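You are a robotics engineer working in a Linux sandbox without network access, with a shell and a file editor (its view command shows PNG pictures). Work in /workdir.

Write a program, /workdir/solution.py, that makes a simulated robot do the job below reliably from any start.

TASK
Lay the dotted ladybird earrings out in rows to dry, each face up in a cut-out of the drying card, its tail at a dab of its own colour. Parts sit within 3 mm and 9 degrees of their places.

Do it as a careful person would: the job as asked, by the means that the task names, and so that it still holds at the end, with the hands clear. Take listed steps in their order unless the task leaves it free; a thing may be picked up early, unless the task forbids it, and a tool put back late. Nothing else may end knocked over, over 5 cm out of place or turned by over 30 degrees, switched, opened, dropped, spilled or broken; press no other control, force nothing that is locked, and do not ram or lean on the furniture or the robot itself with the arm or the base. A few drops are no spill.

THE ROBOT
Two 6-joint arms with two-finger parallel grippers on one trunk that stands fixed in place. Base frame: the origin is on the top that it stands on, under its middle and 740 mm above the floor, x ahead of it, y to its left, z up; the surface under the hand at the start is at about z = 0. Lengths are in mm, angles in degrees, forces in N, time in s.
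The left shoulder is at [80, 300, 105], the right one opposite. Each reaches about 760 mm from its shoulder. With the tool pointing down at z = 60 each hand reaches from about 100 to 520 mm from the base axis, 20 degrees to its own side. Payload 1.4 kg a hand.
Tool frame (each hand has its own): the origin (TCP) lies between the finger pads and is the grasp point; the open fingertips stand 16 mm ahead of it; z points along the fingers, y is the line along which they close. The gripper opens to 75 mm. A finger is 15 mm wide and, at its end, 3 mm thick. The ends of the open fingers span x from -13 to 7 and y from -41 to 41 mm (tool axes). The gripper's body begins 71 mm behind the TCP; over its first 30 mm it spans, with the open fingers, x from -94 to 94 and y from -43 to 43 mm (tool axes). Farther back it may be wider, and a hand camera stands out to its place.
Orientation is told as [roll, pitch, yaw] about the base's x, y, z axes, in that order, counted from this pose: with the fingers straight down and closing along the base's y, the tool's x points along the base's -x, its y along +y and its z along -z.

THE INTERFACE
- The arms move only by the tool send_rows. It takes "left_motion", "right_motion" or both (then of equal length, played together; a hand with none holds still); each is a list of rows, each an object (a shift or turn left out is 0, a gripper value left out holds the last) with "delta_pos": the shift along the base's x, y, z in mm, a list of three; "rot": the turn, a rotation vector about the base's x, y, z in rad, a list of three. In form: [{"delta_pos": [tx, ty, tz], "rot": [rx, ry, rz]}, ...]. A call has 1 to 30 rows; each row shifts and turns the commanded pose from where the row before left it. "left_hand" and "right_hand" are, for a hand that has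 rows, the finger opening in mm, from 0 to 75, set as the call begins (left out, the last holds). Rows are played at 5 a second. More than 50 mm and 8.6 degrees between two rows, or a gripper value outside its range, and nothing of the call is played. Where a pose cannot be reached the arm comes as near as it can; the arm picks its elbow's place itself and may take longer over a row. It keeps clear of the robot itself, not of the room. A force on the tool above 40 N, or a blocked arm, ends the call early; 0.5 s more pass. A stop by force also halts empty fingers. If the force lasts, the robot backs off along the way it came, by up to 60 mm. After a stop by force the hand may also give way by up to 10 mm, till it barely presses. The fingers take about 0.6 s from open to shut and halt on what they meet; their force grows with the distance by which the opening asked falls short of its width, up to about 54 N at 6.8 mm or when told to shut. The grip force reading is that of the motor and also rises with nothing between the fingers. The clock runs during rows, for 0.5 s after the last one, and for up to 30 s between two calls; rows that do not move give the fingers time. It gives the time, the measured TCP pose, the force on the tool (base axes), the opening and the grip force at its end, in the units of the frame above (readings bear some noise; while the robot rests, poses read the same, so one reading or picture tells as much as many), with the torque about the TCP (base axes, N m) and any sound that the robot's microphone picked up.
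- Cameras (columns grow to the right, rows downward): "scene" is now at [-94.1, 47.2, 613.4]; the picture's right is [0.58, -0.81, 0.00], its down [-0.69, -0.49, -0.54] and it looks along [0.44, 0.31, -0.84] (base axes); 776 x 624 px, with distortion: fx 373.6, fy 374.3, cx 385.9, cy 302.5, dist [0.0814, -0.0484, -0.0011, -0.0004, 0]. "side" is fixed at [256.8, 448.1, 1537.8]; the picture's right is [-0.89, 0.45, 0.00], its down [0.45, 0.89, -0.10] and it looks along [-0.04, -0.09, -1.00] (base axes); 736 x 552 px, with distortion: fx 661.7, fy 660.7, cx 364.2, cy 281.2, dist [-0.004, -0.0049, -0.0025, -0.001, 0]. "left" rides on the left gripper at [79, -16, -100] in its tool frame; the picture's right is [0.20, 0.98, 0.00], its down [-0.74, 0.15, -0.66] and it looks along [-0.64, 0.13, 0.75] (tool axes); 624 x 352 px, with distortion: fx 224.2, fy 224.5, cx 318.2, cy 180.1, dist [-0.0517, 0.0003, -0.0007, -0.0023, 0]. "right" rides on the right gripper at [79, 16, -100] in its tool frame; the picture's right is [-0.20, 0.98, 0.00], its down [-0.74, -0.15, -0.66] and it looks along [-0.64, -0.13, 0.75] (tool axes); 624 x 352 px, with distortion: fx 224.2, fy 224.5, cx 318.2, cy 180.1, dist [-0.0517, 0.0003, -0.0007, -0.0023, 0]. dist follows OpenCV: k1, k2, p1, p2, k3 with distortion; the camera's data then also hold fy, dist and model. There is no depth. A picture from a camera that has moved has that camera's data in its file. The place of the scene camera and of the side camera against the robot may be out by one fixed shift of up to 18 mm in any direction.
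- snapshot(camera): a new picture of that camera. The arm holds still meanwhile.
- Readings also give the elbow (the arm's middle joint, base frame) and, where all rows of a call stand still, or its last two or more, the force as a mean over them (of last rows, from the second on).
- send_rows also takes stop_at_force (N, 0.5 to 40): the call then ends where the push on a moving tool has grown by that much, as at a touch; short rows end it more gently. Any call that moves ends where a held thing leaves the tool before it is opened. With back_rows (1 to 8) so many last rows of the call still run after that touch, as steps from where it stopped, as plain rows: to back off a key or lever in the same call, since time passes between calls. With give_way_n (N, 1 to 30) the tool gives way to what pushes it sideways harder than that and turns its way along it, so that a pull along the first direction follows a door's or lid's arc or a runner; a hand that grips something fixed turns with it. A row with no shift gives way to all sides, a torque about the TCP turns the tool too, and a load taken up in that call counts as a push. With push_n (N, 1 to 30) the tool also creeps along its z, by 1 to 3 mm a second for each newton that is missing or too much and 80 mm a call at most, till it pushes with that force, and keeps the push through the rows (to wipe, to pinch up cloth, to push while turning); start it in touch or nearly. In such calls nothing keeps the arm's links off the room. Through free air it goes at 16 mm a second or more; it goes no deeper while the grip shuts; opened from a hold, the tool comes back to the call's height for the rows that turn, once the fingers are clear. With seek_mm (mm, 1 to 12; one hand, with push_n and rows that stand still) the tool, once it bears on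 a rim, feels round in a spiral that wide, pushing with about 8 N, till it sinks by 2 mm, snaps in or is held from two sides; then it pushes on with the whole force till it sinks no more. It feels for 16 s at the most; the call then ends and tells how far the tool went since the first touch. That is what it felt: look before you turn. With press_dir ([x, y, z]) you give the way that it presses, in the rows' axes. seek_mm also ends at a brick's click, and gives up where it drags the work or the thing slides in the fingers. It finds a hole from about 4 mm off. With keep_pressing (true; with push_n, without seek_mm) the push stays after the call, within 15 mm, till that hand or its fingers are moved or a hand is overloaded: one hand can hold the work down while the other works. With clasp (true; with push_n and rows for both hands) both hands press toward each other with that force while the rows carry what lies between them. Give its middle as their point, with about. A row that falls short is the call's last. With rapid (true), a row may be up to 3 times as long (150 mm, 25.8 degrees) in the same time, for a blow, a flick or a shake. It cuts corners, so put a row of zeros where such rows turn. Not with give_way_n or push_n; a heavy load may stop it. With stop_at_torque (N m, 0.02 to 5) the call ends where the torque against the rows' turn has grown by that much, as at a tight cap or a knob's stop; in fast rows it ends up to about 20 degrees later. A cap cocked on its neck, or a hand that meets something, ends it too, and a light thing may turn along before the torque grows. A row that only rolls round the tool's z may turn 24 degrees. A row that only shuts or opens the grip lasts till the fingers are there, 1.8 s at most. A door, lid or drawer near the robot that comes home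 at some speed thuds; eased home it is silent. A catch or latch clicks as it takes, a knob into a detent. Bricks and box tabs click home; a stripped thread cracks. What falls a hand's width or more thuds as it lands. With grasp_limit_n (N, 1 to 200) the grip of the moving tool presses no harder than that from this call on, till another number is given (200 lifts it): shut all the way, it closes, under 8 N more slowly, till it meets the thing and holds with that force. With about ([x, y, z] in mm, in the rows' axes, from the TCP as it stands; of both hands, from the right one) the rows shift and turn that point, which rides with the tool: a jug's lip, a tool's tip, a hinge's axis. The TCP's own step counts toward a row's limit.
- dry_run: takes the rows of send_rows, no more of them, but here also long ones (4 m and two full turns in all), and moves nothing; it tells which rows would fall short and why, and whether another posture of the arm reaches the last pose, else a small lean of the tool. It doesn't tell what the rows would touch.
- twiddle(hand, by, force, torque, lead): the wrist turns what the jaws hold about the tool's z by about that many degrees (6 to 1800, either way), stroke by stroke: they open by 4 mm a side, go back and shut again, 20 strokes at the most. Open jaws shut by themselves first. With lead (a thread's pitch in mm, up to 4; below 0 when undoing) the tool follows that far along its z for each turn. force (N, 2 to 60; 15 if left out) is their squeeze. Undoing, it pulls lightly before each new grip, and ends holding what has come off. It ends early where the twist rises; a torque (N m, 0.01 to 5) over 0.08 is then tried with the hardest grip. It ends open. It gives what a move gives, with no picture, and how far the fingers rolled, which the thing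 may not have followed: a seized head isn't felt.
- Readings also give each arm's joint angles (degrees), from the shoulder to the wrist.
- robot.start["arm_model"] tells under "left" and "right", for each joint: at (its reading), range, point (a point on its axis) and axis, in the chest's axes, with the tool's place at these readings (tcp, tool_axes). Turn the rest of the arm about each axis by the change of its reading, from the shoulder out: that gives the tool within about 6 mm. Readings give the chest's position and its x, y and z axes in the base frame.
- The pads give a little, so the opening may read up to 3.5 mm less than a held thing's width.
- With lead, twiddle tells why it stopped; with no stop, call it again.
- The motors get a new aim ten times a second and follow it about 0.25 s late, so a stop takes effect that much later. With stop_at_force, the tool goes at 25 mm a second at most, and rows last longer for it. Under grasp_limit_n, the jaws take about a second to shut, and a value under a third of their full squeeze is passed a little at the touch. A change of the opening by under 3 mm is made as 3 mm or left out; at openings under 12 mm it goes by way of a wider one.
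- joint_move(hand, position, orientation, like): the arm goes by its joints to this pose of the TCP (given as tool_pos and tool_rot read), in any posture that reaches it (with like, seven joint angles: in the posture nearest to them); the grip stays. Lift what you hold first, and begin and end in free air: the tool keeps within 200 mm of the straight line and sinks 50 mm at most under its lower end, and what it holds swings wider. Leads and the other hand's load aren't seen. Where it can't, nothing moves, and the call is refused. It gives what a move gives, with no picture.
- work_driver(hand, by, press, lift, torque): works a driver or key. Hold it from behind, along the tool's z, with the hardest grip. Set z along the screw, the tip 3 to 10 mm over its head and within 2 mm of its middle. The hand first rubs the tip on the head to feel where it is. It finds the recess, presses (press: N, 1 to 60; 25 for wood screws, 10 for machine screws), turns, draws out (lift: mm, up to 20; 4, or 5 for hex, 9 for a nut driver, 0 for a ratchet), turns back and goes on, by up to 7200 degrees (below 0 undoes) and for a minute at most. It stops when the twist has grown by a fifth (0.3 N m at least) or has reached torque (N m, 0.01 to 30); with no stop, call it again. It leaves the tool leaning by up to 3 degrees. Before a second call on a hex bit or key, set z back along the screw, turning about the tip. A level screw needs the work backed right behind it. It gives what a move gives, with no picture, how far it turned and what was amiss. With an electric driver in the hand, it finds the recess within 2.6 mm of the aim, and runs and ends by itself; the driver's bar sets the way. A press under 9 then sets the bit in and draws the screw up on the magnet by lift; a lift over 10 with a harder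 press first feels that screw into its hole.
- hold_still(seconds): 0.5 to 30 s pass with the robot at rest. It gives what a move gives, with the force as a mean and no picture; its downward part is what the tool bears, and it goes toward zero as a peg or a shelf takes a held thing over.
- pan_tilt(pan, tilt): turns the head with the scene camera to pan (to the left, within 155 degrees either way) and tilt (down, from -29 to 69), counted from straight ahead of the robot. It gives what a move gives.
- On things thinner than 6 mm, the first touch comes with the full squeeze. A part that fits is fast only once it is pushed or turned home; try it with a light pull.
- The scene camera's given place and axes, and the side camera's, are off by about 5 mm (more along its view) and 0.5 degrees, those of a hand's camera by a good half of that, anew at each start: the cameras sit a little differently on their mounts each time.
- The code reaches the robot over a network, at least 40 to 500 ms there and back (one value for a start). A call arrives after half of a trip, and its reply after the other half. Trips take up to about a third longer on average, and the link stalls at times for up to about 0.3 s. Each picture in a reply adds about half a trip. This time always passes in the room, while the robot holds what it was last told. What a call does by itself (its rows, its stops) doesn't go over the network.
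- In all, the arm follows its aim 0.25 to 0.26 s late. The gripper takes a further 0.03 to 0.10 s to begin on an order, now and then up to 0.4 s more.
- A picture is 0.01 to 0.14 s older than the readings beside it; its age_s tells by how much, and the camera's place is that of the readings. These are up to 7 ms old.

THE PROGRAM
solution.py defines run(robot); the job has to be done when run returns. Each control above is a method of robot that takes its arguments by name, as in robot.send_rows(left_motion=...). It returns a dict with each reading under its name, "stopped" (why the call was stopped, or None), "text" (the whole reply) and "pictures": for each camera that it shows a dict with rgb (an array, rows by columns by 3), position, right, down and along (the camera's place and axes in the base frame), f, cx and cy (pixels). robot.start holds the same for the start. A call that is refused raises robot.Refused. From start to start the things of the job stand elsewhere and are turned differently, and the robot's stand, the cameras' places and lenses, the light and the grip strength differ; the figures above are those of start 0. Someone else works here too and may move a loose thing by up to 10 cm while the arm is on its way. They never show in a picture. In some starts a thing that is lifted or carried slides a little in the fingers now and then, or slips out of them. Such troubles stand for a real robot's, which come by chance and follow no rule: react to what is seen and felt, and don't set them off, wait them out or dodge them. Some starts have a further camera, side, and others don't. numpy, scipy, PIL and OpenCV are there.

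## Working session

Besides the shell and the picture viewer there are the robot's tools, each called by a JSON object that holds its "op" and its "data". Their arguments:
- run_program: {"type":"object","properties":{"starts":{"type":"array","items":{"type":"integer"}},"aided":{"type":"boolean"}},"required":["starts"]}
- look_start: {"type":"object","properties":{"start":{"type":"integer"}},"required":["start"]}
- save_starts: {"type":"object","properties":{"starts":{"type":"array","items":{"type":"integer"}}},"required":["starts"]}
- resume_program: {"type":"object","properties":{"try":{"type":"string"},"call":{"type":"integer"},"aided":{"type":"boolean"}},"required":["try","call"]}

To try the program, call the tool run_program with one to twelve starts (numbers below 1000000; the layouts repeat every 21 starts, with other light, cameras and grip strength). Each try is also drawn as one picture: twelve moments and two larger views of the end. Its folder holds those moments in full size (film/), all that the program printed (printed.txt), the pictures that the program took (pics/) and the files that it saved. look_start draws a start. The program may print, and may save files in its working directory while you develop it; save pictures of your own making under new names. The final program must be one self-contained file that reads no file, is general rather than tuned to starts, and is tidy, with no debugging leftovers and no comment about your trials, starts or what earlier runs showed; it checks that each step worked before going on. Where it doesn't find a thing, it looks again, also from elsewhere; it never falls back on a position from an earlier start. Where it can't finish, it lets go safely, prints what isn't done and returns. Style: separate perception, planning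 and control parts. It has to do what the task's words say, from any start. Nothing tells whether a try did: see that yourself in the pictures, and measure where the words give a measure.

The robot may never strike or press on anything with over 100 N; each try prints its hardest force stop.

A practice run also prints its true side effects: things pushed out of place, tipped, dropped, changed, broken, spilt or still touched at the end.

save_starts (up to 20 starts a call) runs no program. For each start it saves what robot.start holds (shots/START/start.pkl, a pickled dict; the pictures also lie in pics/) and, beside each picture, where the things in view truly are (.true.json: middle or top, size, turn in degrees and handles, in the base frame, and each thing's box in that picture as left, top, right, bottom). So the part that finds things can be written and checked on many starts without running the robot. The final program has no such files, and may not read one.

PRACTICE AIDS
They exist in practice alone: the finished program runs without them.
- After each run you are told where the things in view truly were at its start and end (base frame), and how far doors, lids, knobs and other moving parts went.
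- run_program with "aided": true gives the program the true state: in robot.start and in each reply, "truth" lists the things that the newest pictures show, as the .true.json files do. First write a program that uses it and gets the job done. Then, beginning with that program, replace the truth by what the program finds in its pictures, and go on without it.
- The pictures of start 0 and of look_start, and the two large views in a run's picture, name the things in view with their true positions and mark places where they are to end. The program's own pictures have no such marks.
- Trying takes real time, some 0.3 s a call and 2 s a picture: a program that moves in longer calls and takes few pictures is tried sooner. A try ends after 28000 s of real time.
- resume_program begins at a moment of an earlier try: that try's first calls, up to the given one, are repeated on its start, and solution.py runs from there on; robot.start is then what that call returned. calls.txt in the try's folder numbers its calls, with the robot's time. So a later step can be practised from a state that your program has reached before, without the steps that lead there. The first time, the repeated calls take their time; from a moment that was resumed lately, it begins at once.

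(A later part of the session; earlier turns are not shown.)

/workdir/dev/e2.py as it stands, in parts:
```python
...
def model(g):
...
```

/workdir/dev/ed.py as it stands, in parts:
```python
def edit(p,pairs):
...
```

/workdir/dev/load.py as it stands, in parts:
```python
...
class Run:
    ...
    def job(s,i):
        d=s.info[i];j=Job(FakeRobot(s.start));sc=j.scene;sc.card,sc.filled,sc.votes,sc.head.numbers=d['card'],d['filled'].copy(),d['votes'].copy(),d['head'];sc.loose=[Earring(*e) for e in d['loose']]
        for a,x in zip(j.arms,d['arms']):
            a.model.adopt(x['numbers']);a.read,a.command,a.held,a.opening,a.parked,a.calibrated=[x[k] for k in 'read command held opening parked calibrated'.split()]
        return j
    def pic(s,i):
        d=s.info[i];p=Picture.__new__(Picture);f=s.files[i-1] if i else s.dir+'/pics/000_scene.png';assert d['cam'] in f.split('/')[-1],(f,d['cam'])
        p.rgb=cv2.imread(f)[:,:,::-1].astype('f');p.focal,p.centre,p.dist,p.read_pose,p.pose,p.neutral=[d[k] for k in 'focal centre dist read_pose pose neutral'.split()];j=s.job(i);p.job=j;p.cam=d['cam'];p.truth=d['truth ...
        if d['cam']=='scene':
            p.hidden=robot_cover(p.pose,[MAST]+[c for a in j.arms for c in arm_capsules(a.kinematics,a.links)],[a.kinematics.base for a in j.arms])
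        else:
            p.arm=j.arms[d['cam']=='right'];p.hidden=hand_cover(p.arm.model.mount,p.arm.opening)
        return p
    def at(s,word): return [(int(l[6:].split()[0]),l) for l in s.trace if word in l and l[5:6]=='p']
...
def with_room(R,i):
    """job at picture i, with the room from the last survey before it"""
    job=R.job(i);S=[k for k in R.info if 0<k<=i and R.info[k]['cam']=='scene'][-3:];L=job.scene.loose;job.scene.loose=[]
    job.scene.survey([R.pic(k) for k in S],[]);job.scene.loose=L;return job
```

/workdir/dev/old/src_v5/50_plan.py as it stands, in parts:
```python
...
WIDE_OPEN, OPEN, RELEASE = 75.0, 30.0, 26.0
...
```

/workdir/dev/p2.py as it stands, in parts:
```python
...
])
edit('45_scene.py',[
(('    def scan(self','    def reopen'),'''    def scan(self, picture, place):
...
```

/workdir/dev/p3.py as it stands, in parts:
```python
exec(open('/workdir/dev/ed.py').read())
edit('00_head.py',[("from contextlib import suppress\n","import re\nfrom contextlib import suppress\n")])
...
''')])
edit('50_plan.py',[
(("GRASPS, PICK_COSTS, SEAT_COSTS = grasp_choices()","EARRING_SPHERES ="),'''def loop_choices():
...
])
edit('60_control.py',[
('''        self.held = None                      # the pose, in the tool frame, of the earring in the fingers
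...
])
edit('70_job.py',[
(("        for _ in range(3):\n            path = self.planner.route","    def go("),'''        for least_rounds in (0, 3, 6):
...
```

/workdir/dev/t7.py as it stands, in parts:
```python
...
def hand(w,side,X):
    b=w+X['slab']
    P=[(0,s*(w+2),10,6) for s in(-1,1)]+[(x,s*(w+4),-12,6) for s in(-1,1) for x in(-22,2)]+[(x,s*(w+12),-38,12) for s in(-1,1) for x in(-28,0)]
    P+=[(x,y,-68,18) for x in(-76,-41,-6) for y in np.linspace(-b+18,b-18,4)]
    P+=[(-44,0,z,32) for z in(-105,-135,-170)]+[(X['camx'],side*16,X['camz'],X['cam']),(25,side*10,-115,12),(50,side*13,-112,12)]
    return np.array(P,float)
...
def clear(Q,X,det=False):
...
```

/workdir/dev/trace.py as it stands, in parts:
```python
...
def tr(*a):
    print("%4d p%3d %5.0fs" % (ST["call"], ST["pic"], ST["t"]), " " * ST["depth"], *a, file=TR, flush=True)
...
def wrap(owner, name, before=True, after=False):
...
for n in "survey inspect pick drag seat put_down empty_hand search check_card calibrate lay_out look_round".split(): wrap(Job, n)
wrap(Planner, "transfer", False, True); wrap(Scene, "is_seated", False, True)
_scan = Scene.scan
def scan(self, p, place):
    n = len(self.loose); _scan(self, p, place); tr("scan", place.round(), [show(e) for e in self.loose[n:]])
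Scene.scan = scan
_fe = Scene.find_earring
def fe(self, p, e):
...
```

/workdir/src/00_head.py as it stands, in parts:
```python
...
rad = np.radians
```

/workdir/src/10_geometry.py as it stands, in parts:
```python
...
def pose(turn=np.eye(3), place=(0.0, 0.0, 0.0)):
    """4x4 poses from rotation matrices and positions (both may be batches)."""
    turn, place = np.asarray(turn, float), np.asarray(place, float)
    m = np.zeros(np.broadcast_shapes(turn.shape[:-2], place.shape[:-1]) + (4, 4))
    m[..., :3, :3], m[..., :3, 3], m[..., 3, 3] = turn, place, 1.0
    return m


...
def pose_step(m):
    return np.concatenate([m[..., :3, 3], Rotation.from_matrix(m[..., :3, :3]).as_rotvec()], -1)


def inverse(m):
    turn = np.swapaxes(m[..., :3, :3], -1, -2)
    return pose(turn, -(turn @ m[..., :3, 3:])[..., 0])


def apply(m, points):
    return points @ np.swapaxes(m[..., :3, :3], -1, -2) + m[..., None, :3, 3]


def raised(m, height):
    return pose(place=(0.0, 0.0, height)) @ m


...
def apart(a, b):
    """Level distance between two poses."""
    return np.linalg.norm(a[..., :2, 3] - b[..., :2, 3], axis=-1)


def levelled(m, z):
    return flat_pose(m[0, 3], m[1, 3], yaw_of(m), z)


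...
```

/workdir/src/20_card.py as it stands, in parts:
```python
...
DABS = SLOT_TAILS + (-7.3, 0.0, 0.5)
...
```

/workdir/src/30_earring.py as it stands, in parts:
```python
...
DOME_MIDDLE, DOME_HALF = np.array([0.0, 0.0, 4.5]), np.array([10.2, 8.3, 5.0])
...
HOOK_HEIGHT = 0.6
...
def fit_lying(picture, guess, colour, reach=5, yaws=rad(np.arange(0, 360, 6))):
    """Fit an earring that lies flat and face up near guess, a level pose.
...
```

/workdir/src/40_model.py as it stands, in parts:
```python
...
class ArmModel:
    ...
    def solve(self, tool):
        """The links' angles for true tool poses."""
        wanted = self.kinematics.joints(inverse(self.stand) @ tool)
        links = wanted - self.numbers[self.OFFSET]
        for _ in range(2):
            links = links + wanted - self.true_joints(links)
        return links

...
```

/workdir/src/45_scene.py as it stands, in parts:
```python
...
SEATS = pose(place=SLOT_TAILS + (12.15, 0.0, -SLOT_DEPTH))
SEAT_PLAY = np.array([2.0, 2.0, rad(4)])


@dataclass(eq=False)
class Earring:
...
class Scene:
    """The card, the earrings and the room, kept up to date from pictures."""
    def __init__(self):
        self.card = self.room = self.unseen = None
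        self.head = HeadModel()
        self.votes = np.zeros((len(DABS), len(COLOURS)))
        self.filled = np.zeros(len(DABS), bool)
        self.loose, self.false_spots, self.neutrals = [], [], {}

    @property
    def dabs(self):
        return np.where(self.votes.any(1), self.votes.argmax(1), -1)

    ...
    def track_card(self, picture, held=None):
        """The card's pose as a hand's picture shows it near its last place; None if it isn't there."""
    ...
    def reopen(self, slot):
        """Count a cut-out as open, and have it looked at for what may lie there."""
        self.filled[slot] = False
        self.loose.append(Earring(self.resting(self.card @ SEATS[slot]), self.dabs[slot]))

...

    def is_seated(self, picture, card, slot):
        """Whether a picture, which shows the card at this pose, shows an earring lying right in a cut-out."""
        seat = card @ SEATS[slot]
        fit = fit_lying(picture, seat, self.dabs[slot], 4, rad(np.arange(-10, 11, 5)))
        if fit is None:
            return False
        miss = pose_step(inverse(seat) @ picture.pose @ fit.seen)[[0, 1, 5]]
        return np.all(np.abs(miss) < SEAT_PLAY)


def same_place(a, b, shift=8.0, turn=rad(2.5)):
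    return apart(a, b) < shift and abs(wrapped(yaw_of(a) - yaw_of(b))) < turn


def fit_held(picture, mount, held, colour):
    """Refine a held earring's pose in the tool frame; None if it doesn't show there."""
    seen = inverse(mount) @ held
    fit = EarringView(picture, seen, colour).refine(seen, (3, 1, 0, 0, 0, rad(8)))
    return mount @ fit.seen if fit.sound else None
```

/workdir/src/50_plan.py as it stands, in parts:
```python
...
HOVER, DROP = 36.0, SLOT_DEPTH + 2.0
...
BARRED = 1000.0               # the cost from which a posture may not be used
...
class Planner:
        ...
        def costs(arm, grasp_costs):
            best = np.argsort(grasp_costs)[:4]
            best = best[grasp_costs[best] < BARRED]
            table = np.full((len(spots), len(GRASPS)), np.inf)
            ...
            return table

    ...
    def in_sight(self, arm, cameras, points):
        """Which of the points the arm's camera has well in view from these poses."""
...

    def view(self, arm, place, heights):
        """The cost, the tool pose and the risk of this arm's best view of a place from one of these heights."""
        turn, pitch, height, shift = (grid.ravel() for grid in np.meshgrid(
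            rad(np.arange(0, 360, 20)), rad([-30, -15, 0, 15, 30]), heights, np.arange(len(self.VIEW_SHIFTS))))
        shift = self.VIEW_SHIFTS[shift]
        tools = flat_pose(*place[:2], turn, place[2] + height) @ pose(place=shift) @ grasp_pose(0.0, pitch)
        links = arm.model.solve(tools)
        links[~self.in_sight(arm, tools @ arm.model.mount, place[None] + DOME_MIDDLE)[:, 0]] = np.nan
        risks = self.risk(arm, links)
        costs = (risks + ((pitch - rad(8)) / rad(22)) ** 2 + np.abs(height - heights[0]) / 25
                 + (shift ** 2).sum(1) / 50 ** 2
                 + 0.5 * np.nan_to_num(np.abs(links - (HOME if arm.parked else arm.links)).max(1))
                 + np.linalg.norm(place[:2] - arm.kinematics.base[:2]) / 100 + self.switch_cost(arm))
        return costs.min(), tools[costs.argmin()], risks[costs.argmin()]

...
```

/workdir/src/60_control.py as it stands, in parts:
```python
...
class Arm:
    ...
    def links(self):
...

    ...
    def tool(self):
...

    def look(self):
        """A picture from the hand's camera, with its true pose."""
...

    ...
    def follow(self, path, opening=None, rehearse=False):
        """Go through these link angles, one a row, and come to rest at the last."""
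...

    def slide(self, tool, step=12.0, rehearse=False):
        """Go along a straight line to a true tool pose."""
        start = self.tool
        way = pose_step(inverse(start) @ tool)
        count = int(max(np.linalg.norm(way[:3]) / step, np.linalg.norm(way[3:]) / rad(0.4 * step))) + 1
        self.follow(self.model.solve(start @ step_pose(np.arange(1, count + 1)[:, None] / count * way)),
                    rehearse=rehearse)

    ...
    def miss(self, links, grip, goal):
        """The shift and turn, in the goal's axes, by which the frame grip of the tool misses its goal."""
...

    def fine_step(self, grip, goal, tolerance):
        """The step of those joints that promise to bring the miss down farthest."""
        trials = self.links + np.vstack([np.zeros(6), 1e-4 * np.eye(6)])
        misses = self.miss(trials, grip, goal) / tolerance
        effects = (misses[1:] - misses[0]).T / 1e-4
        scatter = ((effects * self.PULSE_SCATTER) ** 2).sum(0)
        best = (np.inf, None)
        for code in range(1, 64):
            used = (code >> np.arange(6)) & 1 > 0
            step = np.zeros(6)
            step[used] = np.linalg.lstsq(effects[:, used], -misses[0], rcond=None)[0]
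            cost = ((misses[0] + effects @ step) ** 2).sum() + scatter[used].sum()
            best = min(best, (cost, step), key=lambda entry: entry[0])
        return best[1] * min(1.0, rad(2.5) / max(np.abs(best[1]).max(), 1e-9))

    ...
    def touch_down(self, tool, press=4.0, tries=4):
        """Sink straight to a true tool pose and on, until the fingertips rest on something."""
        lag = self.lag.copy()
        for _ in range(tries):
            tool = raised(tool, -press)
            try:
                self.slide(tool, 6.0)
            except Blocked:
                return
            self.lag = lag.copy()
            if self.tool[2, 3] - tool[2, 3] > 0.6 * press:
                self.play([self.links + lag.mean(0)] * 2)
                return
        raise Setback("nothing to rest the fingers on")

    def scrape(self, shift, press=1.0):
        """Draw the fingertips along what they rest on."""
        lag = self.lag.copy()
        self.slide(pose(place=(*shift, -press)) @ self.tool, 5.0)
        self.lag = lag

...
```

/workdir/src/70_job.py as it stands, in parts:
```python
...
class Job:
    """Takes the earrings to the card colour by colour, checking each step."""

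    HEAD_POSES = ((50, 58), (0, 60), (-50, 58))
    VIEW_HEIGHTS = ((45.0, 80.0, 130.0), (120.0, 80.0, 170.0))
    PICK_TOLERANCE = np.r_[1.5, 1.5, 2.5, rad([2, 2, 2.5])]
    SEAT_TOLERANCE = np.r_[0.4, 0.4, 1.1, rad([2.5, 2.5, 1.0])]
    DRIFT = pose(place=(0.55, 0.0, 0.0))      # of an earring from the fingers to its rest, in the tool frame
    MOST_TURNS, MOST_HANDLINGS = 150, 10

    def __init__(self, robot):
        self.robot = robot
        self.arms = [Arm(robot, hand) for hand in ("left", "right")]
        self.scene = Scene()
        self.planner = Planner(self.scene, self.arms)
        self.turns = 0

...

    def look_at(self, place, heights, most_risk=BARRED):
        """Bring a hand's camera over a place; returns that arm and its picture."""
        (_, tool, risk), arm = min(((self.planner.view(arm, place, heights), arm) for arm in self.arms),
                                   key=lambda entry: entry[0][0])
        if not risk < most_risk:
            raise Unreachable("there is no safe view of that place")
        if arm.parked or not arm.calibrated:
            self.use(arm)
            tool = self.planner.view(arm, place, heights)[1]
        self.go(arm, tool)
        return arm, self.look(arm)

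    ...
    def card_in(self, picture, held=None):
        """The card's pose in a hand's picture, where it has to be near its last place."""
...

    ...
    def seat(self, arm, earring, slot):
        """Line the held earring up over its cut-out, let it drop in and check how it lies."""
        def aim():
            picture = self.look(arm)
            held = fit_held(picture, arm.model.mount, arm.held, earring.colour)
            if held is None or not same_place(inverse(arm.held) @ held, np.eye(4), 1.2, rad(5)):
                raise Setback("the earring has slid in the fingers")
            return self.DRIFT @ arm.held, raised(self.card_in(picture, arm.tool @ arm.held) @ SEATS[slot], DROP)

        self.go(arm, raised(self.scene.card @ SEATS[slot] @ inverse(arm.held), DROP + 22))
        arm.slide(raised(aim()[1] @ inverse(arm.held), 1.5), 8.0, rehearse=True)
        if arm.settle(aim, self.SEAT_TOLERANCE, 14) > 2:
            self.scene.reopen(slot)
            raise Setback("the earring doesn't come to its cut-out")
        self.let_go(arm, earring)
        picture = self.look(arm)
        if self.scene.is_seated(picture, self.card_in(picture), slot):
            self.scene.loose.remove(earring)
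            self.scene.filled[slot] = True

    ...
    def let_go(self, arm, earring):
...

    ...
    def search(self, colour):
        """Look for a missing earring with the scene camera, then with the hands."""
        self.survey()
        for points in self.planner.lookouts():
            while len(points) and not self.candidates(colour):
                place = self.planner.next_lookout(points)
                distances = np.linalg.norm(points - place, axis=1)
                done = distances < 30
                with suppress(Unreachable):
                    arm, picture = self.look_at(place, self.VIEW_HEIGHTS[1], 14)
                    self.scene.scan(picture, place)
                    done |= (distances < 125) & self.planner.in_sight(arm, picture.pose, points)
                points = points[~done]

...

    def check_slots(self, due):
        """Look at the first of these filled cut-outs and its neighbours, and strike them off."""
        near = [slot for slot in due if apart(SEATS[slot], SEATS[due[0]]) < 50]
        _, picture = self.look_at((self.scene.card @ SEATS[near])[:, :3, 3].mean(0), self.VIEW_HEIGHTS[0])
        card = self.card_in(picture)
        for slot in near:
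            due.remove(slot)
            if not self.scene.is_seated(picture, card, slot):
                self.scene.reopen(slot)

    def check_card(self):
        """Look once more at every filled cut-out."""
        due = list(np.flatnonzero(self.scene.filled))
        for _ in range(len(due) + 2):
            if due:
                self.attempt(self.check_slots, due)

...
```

```bash
cd /workdir; cp -r src dev/old/src_v7; cat > dev/p4.py <<'E'
exec(open('/workdir/dev/ed.py').read())
edit('10_geometry.py',[('''def levelled(m, z):''','''def sight_slope(camera, place):
    """How far the line of sight from a camera's pose to a place runs in x and y for each mm that it falls."""
    way = place - camera[..., :3, 3]
    return way[..., :2] / -way[..., 2:]


def levelled(m, z):''')])
edit('45_scene.py',[
("SEAT_PLAY = np.array([2.0, 2.0, rad(4)])\n","SEAT_PLAY = np.array([2.0, 2.0, rad(4)])\nNECK = np.array([14.0, 0.0, HOOK_HEIGHT])\nNECK_PLAY = 0.85              # the neck lies higher than this where the hook rests on the card's top\n"),
("        self.loose, self.false_spots, self.neutrals = [], [], {}\n","        self.sightings = [[] for _ in DABS]   # for each cut-out: slopes of sight, and where the neck seemed to lie\n        self.loose, self.false_spots, self.neutrals = [], [], {}\n"),
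(("    def is_seated(","\n\ndef same_place"),'''    def is_seated(self, picture, card, slot):
        """Whether a picture, which shows the card at this pose, and the earlier ones of a cut-out
        show an earring lying right down in it."""
        seat = card @ SEATS[slot]
        fit = fit_lying(picture, seat, self.dabs[slot], 4, rad(np.arange(-10, 11, 5)))
        if fit is None:
            return False
        camera = inverse(seat) @ picture.pose
        lying, slope = camera @ fit.seen, sight_slope(camera, NECK)
        if np.all(np.abs(slope) < (0.9, 0.45)):
            self.sightings[slot].append(np.r_[slope, apply(lying, NECK[None])[0, :2]])
        return np.all(np.abs(pose_step(lying)[[0, 1, 5]]) < SEAT_PLAY) and self.parallax(slot)[1] < NECK_PLAY

    def parallax(self, slot):
        """How unlike the views of a cut-out have been, and how far above its floor they put the earring's neck."""
        sightings = np.reshape(self.sightings[slot] or np.zeros(4), (-1, 4))
        slopes, places = np.split(sightings - sightings.mean(0), 2, 1)
        spread = np.linalg.norm(slopes)
        return spread, (slopes * places).sum() / max(spread, 0.3) ** 2

    def new_slope(self, slot):
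        """A slope of sight along a cut-out, from the end that it has been seen from least."""
        return self.card[:2, 0] * (-0.45 if sum(each[0] for each in self.sightings[slot]) > 0 else 0.45)
'''),
])
edit('50_plan.py',[
('''    def view(self, arm, place, heights):
        """The cost, the tool pose and the risk of this arm's best view of a place from one of these heights."""
''','''    def view(self, arm, place, heights, slope=None):
        """The cost, the tool pose and the risk of this arm's best view of a place from one of these heights,
        near this slope of sight if one is given."""
'''),
('''        links = arm.model.solve(tools)
        links[~self.in_sight(arm, tools @ arm.model.mount, place[None] + DOME_MIDDLE)[:, 0]] = np.nan
''','''        links, cameras = arm.model.solve(tools), tools @ arm.model.mount
        links[~self.in_sight(arm, cameras, place[None] + DOME_MIDDLE)[:, 0]] = np.nan
'''),
('''        return costs.min(), tools[costs.argmin()]''','''        if slope is not None:
            costs += (((sight_slope(cameras, place) - slope) / 0.17) ** 2).sum(1)
        return costs.min(), tools[costs.argmin()]'''),
])
edit('60_control.py',[
(("    def slide(","        self.follow(self.model.solve(start @"),'''    def slide(self, tool, rehearse=False):
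        """Go along a straight line to a true tool pose, slowly enough for the wrist to keep up."""
        start = self.tool
        way = pose_step(inverse(start) @ tool)
        count = int(max(np.linalg.norm(way[:3]) / 4, np.linalg.norm(way[3:]) / rad(2))) + 1
'''),
("self.slide(tool, 6.0)","self.slide(tool)"),
("@ self.tool, 5.0)","@ self.tool)"),
('''        """The step of those joints that promise to bring the miss down farthest."""
''','''        """The step of those joints that promise to bring the miss down farthest.

        Height weighs extra, or a miss in it just beyond the tolerance would never be worth a step.
        """
'''),
("        misses = self.miss(trials, grip, goal) / tolerance\n","        misses = self.miss(trials, grip, goal) / tolerance * (1, 1, 1.45, 1, 1, 1)\n"),
])
edit('70_job.py',[
("np.r_[1.5, 1.5, 2.5, rad","np.r_[1.5, 1.5, 3.0, rad"),
("np.r_[0.4, 0.4, 1.1, rad","np.r_[0.4, 0.4, 1.5, rad"),
("    DRIFT = pose(place=(0.55, 0.0, 0.0))      # of an earring from the fingers to its rest, in the tool frame\n",
 "    DRIFT = pose(place=(0.45, 0.0, 0.0))      # of an earring from the fingers to its rest, in the tool frame\n    RELEASE = pose(place=(-0.3, 0.0, DROP))   # from a seat; a round tail slides in, but a hook would catch\n"),
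("    def look_at(self, place, heights, most_risk=BARRED):","    def look_at(self, place, heights, slope=None, most_risk=BARRED):"),
("((self.planner.view(arm, place, heights), arm) for","((self.planner.view(arm, place, heights, slope), arm) for"),
("            tool = self.planner.view(arm, place, heights)[1]","            tool = self.planner.view(arm, place, heights, slope)[1]"),
("self.look_at(place, self.VIEW_HEIGHTS[1], 14)","self.look_at(place, self.VIEW_HEIGHTS[1], most_risk=14)"),
('''            return self.DRIFT @ arm.held, raised(self.card_in(picture, arm.tool @ arm.held) @ SEATS[slot], DROP)
''','''            if not same_place(inverse(arm.held) @ held, np.eye(4), 0.75, rad(2.7)):
                arm.held = held
            return self.DRIFT @ arm.held, self.card_in(picture, arm.tool @ arm.held) @ SEATS[slot] @ self.RELEASE
'''),
("inverse(arm.held), 1.5), 8.0, rehearse=True)","inverse(arm.held), 1.0), rehearse=True)"),
('''        self.let_go(arm, earring)
        picture = self.look(arm)
''','''        self.let_go(arm, earring)
        self.scene.sightings[slot].clear()
        picture = self.look(arm)
'''),
(("    def check_slots(","    def check_card("),'''    def check_slots(self, due):
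        """Look at the first of these filled cut-outs from a new side; strike it off, and its neighbour
        too if the side is new for that."""
        first, scene = due[0], self.scene
        near = [slot for slot in due if apart(SEATS[slot], SEATS[first]) < 50]
        middle = (scene.card @ SEATS[near])[:, :3, 3].mean(0)
        _, picture = self.look_at(middle, self.VIEW_HEIGHTS[0], scene.new_slope(first))
        card = self.card_in(picture)
        for slot in near:
            if not scene.is_seated(picture, card, slot):
                scene.reopen(slot)
            if slot == first or not scene.filled[slot] or scene.parallax(slot)[0] > 0.4:
                due.remove(slot)

'''),
])
E
python3 dev/p4.py; python3 - <<'E'
p='/workdir/dev/trace.py';s=open(p).read()
s=s.replace('''wrap(Planner, "transfer", False, True); wrap(Scene, "is_seated", False, True)
''','''wrap(Planner, "transfer", False, True)
_is = Scene.is_seated
def is_(self, p, card, slot):
    r = _is(self, p, card, slot); tr("is_seated ->", r, "slot", slot, "par %.2f %.2f" % self.parallax(slot), np.array(self.sightings[slot][-1:])); return r
Scene.is_seated = is_
''');open(p,'w').write(s)
E
cat > dev/h12.py <<'E'
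exec(open('/workdir/dev/load.py').read())
for name in ('022_start9','022_start18','022_start8'):
    R=Run(name);i=R.at('check_card')[0][0];job=with_room(R,i);sc=job.scene;pl=job.planner;o=[]
    for slot in (0,3,7,8,15):
        for sg in (1,-1):
            sc.sightings[slot]=[np.array([.6*sg,0,0,0])];place=(sc.card@SEATS[slot])[:3,3]
            (c,tool,r),a=min(((pl.view(a,place,job.VIEW_HEIGHTS[0],sc.new_slope(slot)),a) for a in job.arms),key=lambda e:e[0][0])
            o.append('%s%s r%.0f'%(a.hand[0]+'*'*a.parked,sight_slope(inverse(sc.card@SEATS[slot])@tool@a.model.mount,NECK).round(1),r))
    print(name,*o)
    sc.sightings=[[] for _ in range(16)]
    if name=='022_start9':
        for k in (95,120,172,173,174,175,176,177,178,179):
            p=R.pic(k);card=p.job.scene.track_card(p)
            for slot in (2,3,4):
                if k>170 or slot=={95:2,120:4}[k]:
                    if np.linalg.norm((inverse(card@SEATS[slot])@p.pose)[:2,3])<90 or k<170:print(k,slot,sc.is_seated(p,card,slot),np.round(sc.parallax(slot),2),end=' | ')
        print()
E
python3 dev/h12.py; dev/build.sh dev/trace.py
```

```text
022_start9 l[-0.2  0. ] r0 l[ 0.6 -0.1] r0 l[-0.4  0. ] r0 l[ 0.6 -0.1] r0 l[-0.3  0. ] r0 l[ 0.6 -0.1] r0 l[-0.4  0.1] r0 l[ 0.6 -0.1] r0 l[-0.3  0. ] r0 l[ 0.6 -0.1] r0
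95 2 True [0. 0.] | 120 4 True [0. 0.] | 172 2 True [0.25 0.78] | 172 3 True [0. 0.] | 173 2 False [0.42 0.97] | 173 3 True [ 0.38 -0.3 ] | 173 4 False [0.26 0.99] | 174 4 False [0.34 1.03] | 
022_start18 l*[-0.3  0. ] r0 r[ 0.4 -0.2] r0 r[-0.3 -0.1] r0 r[ 0.6 -0.1] r0 r[-0.3  0. ] r0 r[ 0.5 -0. ] r1 l*[-0.3  0. ] r0 l*[0.6 0.1] r0 r[-0.3  0. ] r0 r[0.6 0. ] r0
022_start8 l[-0.4  0.1] r1 l[ 0.6 -0. ] r0 l[-0.2  0. ] r0 l[ 0.6 -0.1] r0 l[-0.4  0. ] r0 l[ 0.6 -0.1] r0 l[-0.3  0. ] r0 l[0.6 0.1] r0 l[-0.4  0. ] r0 l[ 0.6 -0.1] r0
2299 solution.py
```

```bash
cd /workdir; ls; wc -l src/* solution.py; cat dev/build.sh; cat dev/trace.py
```

```text
__pycache__
dev
pics
runs
shots
solution.py
src
start0
    18 src/00_head.py
   293 src/10_geometry.py
    59 src/15_hand.py
   174 src/20_card.py
   195 src/30_earring.py
   138 src/35_room.py
   110 src/40_model.py
   205 src/45_scene.py
   383 src/50_plan.py
   216 src/60_control.py
   400 src/70_job.py
  2299 solution.py
  4490 total
#!/bin/bash
# usage: build.sh [extra files]  -> solution.py
cd /workdir; cat src/[0-8]*.py "$@" > solution.py; python3 -m py_compile solution.py && wc -l solution.py


# ---- development only ----
import pickle, time, traceback
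np.set_printoptions(suppress=True, linewidth=190, precision=2)
LOG, TR, T0, ST = [], open("trace.txt", "w"), time.time(), dict(call=0, pic=0, t=0, depth=0, truth=None, job=None)
KK = np.array([1, 1, 1, 57.3, 57.3, 57.3])
def tr(*a):
    print("%4d p%3d %5.0fs" % (ST["call"], ST["pic"], ST["t"]), " " * ST["depth"], *a, file=TR, flush=True)
def fp(m): return "(%.0f %.0f %.0f %.0f°)" % (*m[:3, 3], np.degrees(yaw_of(m)))
def show(x):
    if isinstance(x, Arm): return x.hand
    if isinstance(x, Earring): return "%s%s%s h%d" % (COLOURS[x.colour], fp(x.place), "c" * x.checked, x.handled)
    if isinstance(x, EarringFit): return "fit p%.2f s%.2f c%d" % (x.pattern, x.score, x.colour)
    if isinstance(x, Transfer):
        m = x.grasp[:3, :3] @ TOOL_DOWN
        return "T[%s %s(%.0f,%.0f) cost %.1f slot %s spot %s]" % (x.arm.hand, "DRAG" if x.dragged else "g", np.degrees(np.arctan2(-m[0, 1], m[1, 1])), np.degrees(np.arctan2(-m[2, 0], m[2, 2])), x.cost, x.slot, x.spot is not None and fp(x.spot))
    if isinstance(x, np.ndarray) and x.shape == (4, 4): return fp(x)
    if isinstance(x, Picture): return "pic"
    if isinstance(x, float): return "%.2f" % x
    if isinstance(x, Exception): return repr(x)
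    if isinstance(x, (list, tuple)) and len(x) < 6: return "[" + ",".join(show(y) for y in x) + "]"
    return str(x)[:60] if not callable(x) else "fn"
def wrap(owner, name, before=True, after=False):
    f = getattr(owner, name) if owner else globals()[name]
    def g(*a, **k):
        args = a[1:] if owner else a
        if before: tr(name, *map(show, args))
        ST["depth"] += 1; t = time.process_time()
        try: r = f(*a, **k)
        except Exception as e:
            tr("!", name, repr(e)); raise
        finally: ST["depth"] -= 1
        if after: tr(name, "->", show(r), "%.1fs" % (time.process_time() - t))
        return r
    if owner: setattr(owner, name, g)
    else: globals()[name] = g
for n in "survey inspect pick drag seat put_down empty_hand search check_card calibrate lay_out look_round".split(): wrap(Job, n)
wrap(Planner, "transfer", False, True)
_is = Scene.is_seated
def is_(self, p, card, slot):
    r = _is(self, p, card, slot); tr("is_seated ->", r, "slot", slot, "par %.2f %.2f" % self.parallax(slot), np.array(self.sightings[slot][-1:])); return r
Scene.is_seated = is_
_scan = Scene.scan
def scan(self, p, place):
    n = len(self.loose); _scan(self, p, place); tr("scan", place.round(), [show(e) for e in self.loose[n:]])
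Scene.scan = scan
_fe = Scene.find_earring
def fe(self, p, e):
    t = time.process_time(); r = _fe(self, p, e); tr("find_earring ->", r, show(e), "%.1fs" % (time.process_time() - t)); return r
Scene.find_earring = fe
_settle = Arm.settle
def settle(self, aim, tol, tries):
    ms = []
    def aim2():
        grip, goal = aim(); ms.append(self.miss(self.links, grip, goal)); return grip, goal
    try: return _settle(self, aim2, tol, tries)
    finally:
        LOG.append(("settle", ST["call"], ms))
        if ms: tr("settle", len(ms) - 1, ms[0] * KK, ms[-1] * KK)
Arm.settle = settle
_held = fit_held
def fit_held(p, mount, held, colour):
    r = _held(p, mount, held, colour); d = None if r is None else pose_step(inverse(held) @ r) * KK
    LOG.append(("held", ST["pic"], held, r))
    if d is None or abs(d[:2]).max() > .6 or abs(d[5]) > 2: tr("held change", d)
    return r
_cal = ArmModel.calibrate
def cal(self, views, card, tips=None):
    r = _cal(self, views, card, tips)
    if tips is not None: tr("cal", r, (self.numbers - self.USUAL) / self.SPREAD); LOG.append(("cal", ST["pic"], views, card, tips, self.numbers))
    return r
ArmModel.calibrate = cal
_sv = Scene.survey
def sv(self, pics, extra):
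    _sv(self, pics, extra); tr("card", fp(self.card), "dabs", "".join("rygw?"[d] for d in self.dabs), "walls", np.array(self.room.walls), "loose", len(self.loose), " ".join("%s%.0f,%.0f" % ("rygw"[e.colour], *e.place[:2, 3]) for e in self.loose))
Scene.survey = sv
_bal = Scene.balance
def bal(self, p, cam):
    _bal(self, p, cam); job = ST["job"]
    LOG.append(("pic", ST["pic"], dict(call=ST["call"], cam=cam, pose=p.pose, read_pose=p.read_pose, neutral=p.neutral, focal=p.focal, centre=p.centre, dist=p.dist, card=self.card, filled=self.filled.copy(), votes=self.votes.copy(), head=self.head.numbers,
        loose=[(e.place, e.colour, e.checked, e.handled) for e in self.loose], truth=ST["truth"],
        arms=[dict(read=a.read, command=a.command, numbers=a.model.numbers, held=a.held, opening=a.opening, parked=a.parked, calibrated=a.calibrated) for a in job.arms])))
Scene.balance = bal
_init = Job.__init__
def init(self, robot): ST["job"] = self; _init(self, robot)
Job.__init__ = init
CAP = 1200
class Proxy:
    def __init__(self, robot): self.robot, self.start, self.Refused = robot, robot.start, robot.Refused; ST["truth"] = robot.start.get("truth")
    def __getattr__(self, name):
        def call(**k):
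            if ST["call"] > CAP: raise KeyboardInterrupt("cap")
            r = getattr(self.robot, name)(**k); ST["call"] += 1; ST["t"] = r.get("t", ST["t"])
            if r.get("pictures"): ST["pic"] += 1; ST["truth"] = r.get("truth")
            if r.get("stopped") or "out of reach" in r["text"] or "fall short" in r["text"]: tr("REPLY", name, r["text"] if name == "dry_run" else (r.get("stopped"), [l for l in r["text"].split("\n") if "force" in l or "reach" in l]))
            if name == "send_rows": LOG.append(("move", ST["call"], {a: b for a, b in r.items() if a not in ("text", "truth", "pictures")}, [a.command for a in ST["job"].arms]))
            if "sound" in r["text"] or "heard" in r["text"]: tr("SOUND", [l for l in r["text"].split("\n") if "sound" in l or "heard" in l])
            return r
        return call
_run = run
def run(robot):
    LOG.append(("start", robot.start))
    try: _run(Proxy(robot))
    except BaseException: tr(traceback.format_exc()); print(traceback.format_exc()[-400:] if ST["call"] <= CAP else "CAP")
    finally:
        pickle.dump(LOG, open("log.pkl", "wb")); t = open("trace.txt").read()
        print("calls", ST["call"], "pics", ST["pic"], "real %.0f s" % (time.time() - T0), "cpu %.0f" % time.process_time(), {k: t.count(" " + k + " ") for k in ("pick", "drag", "seat", "put_down", "empty_hand", "search", "calibrate")})
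```

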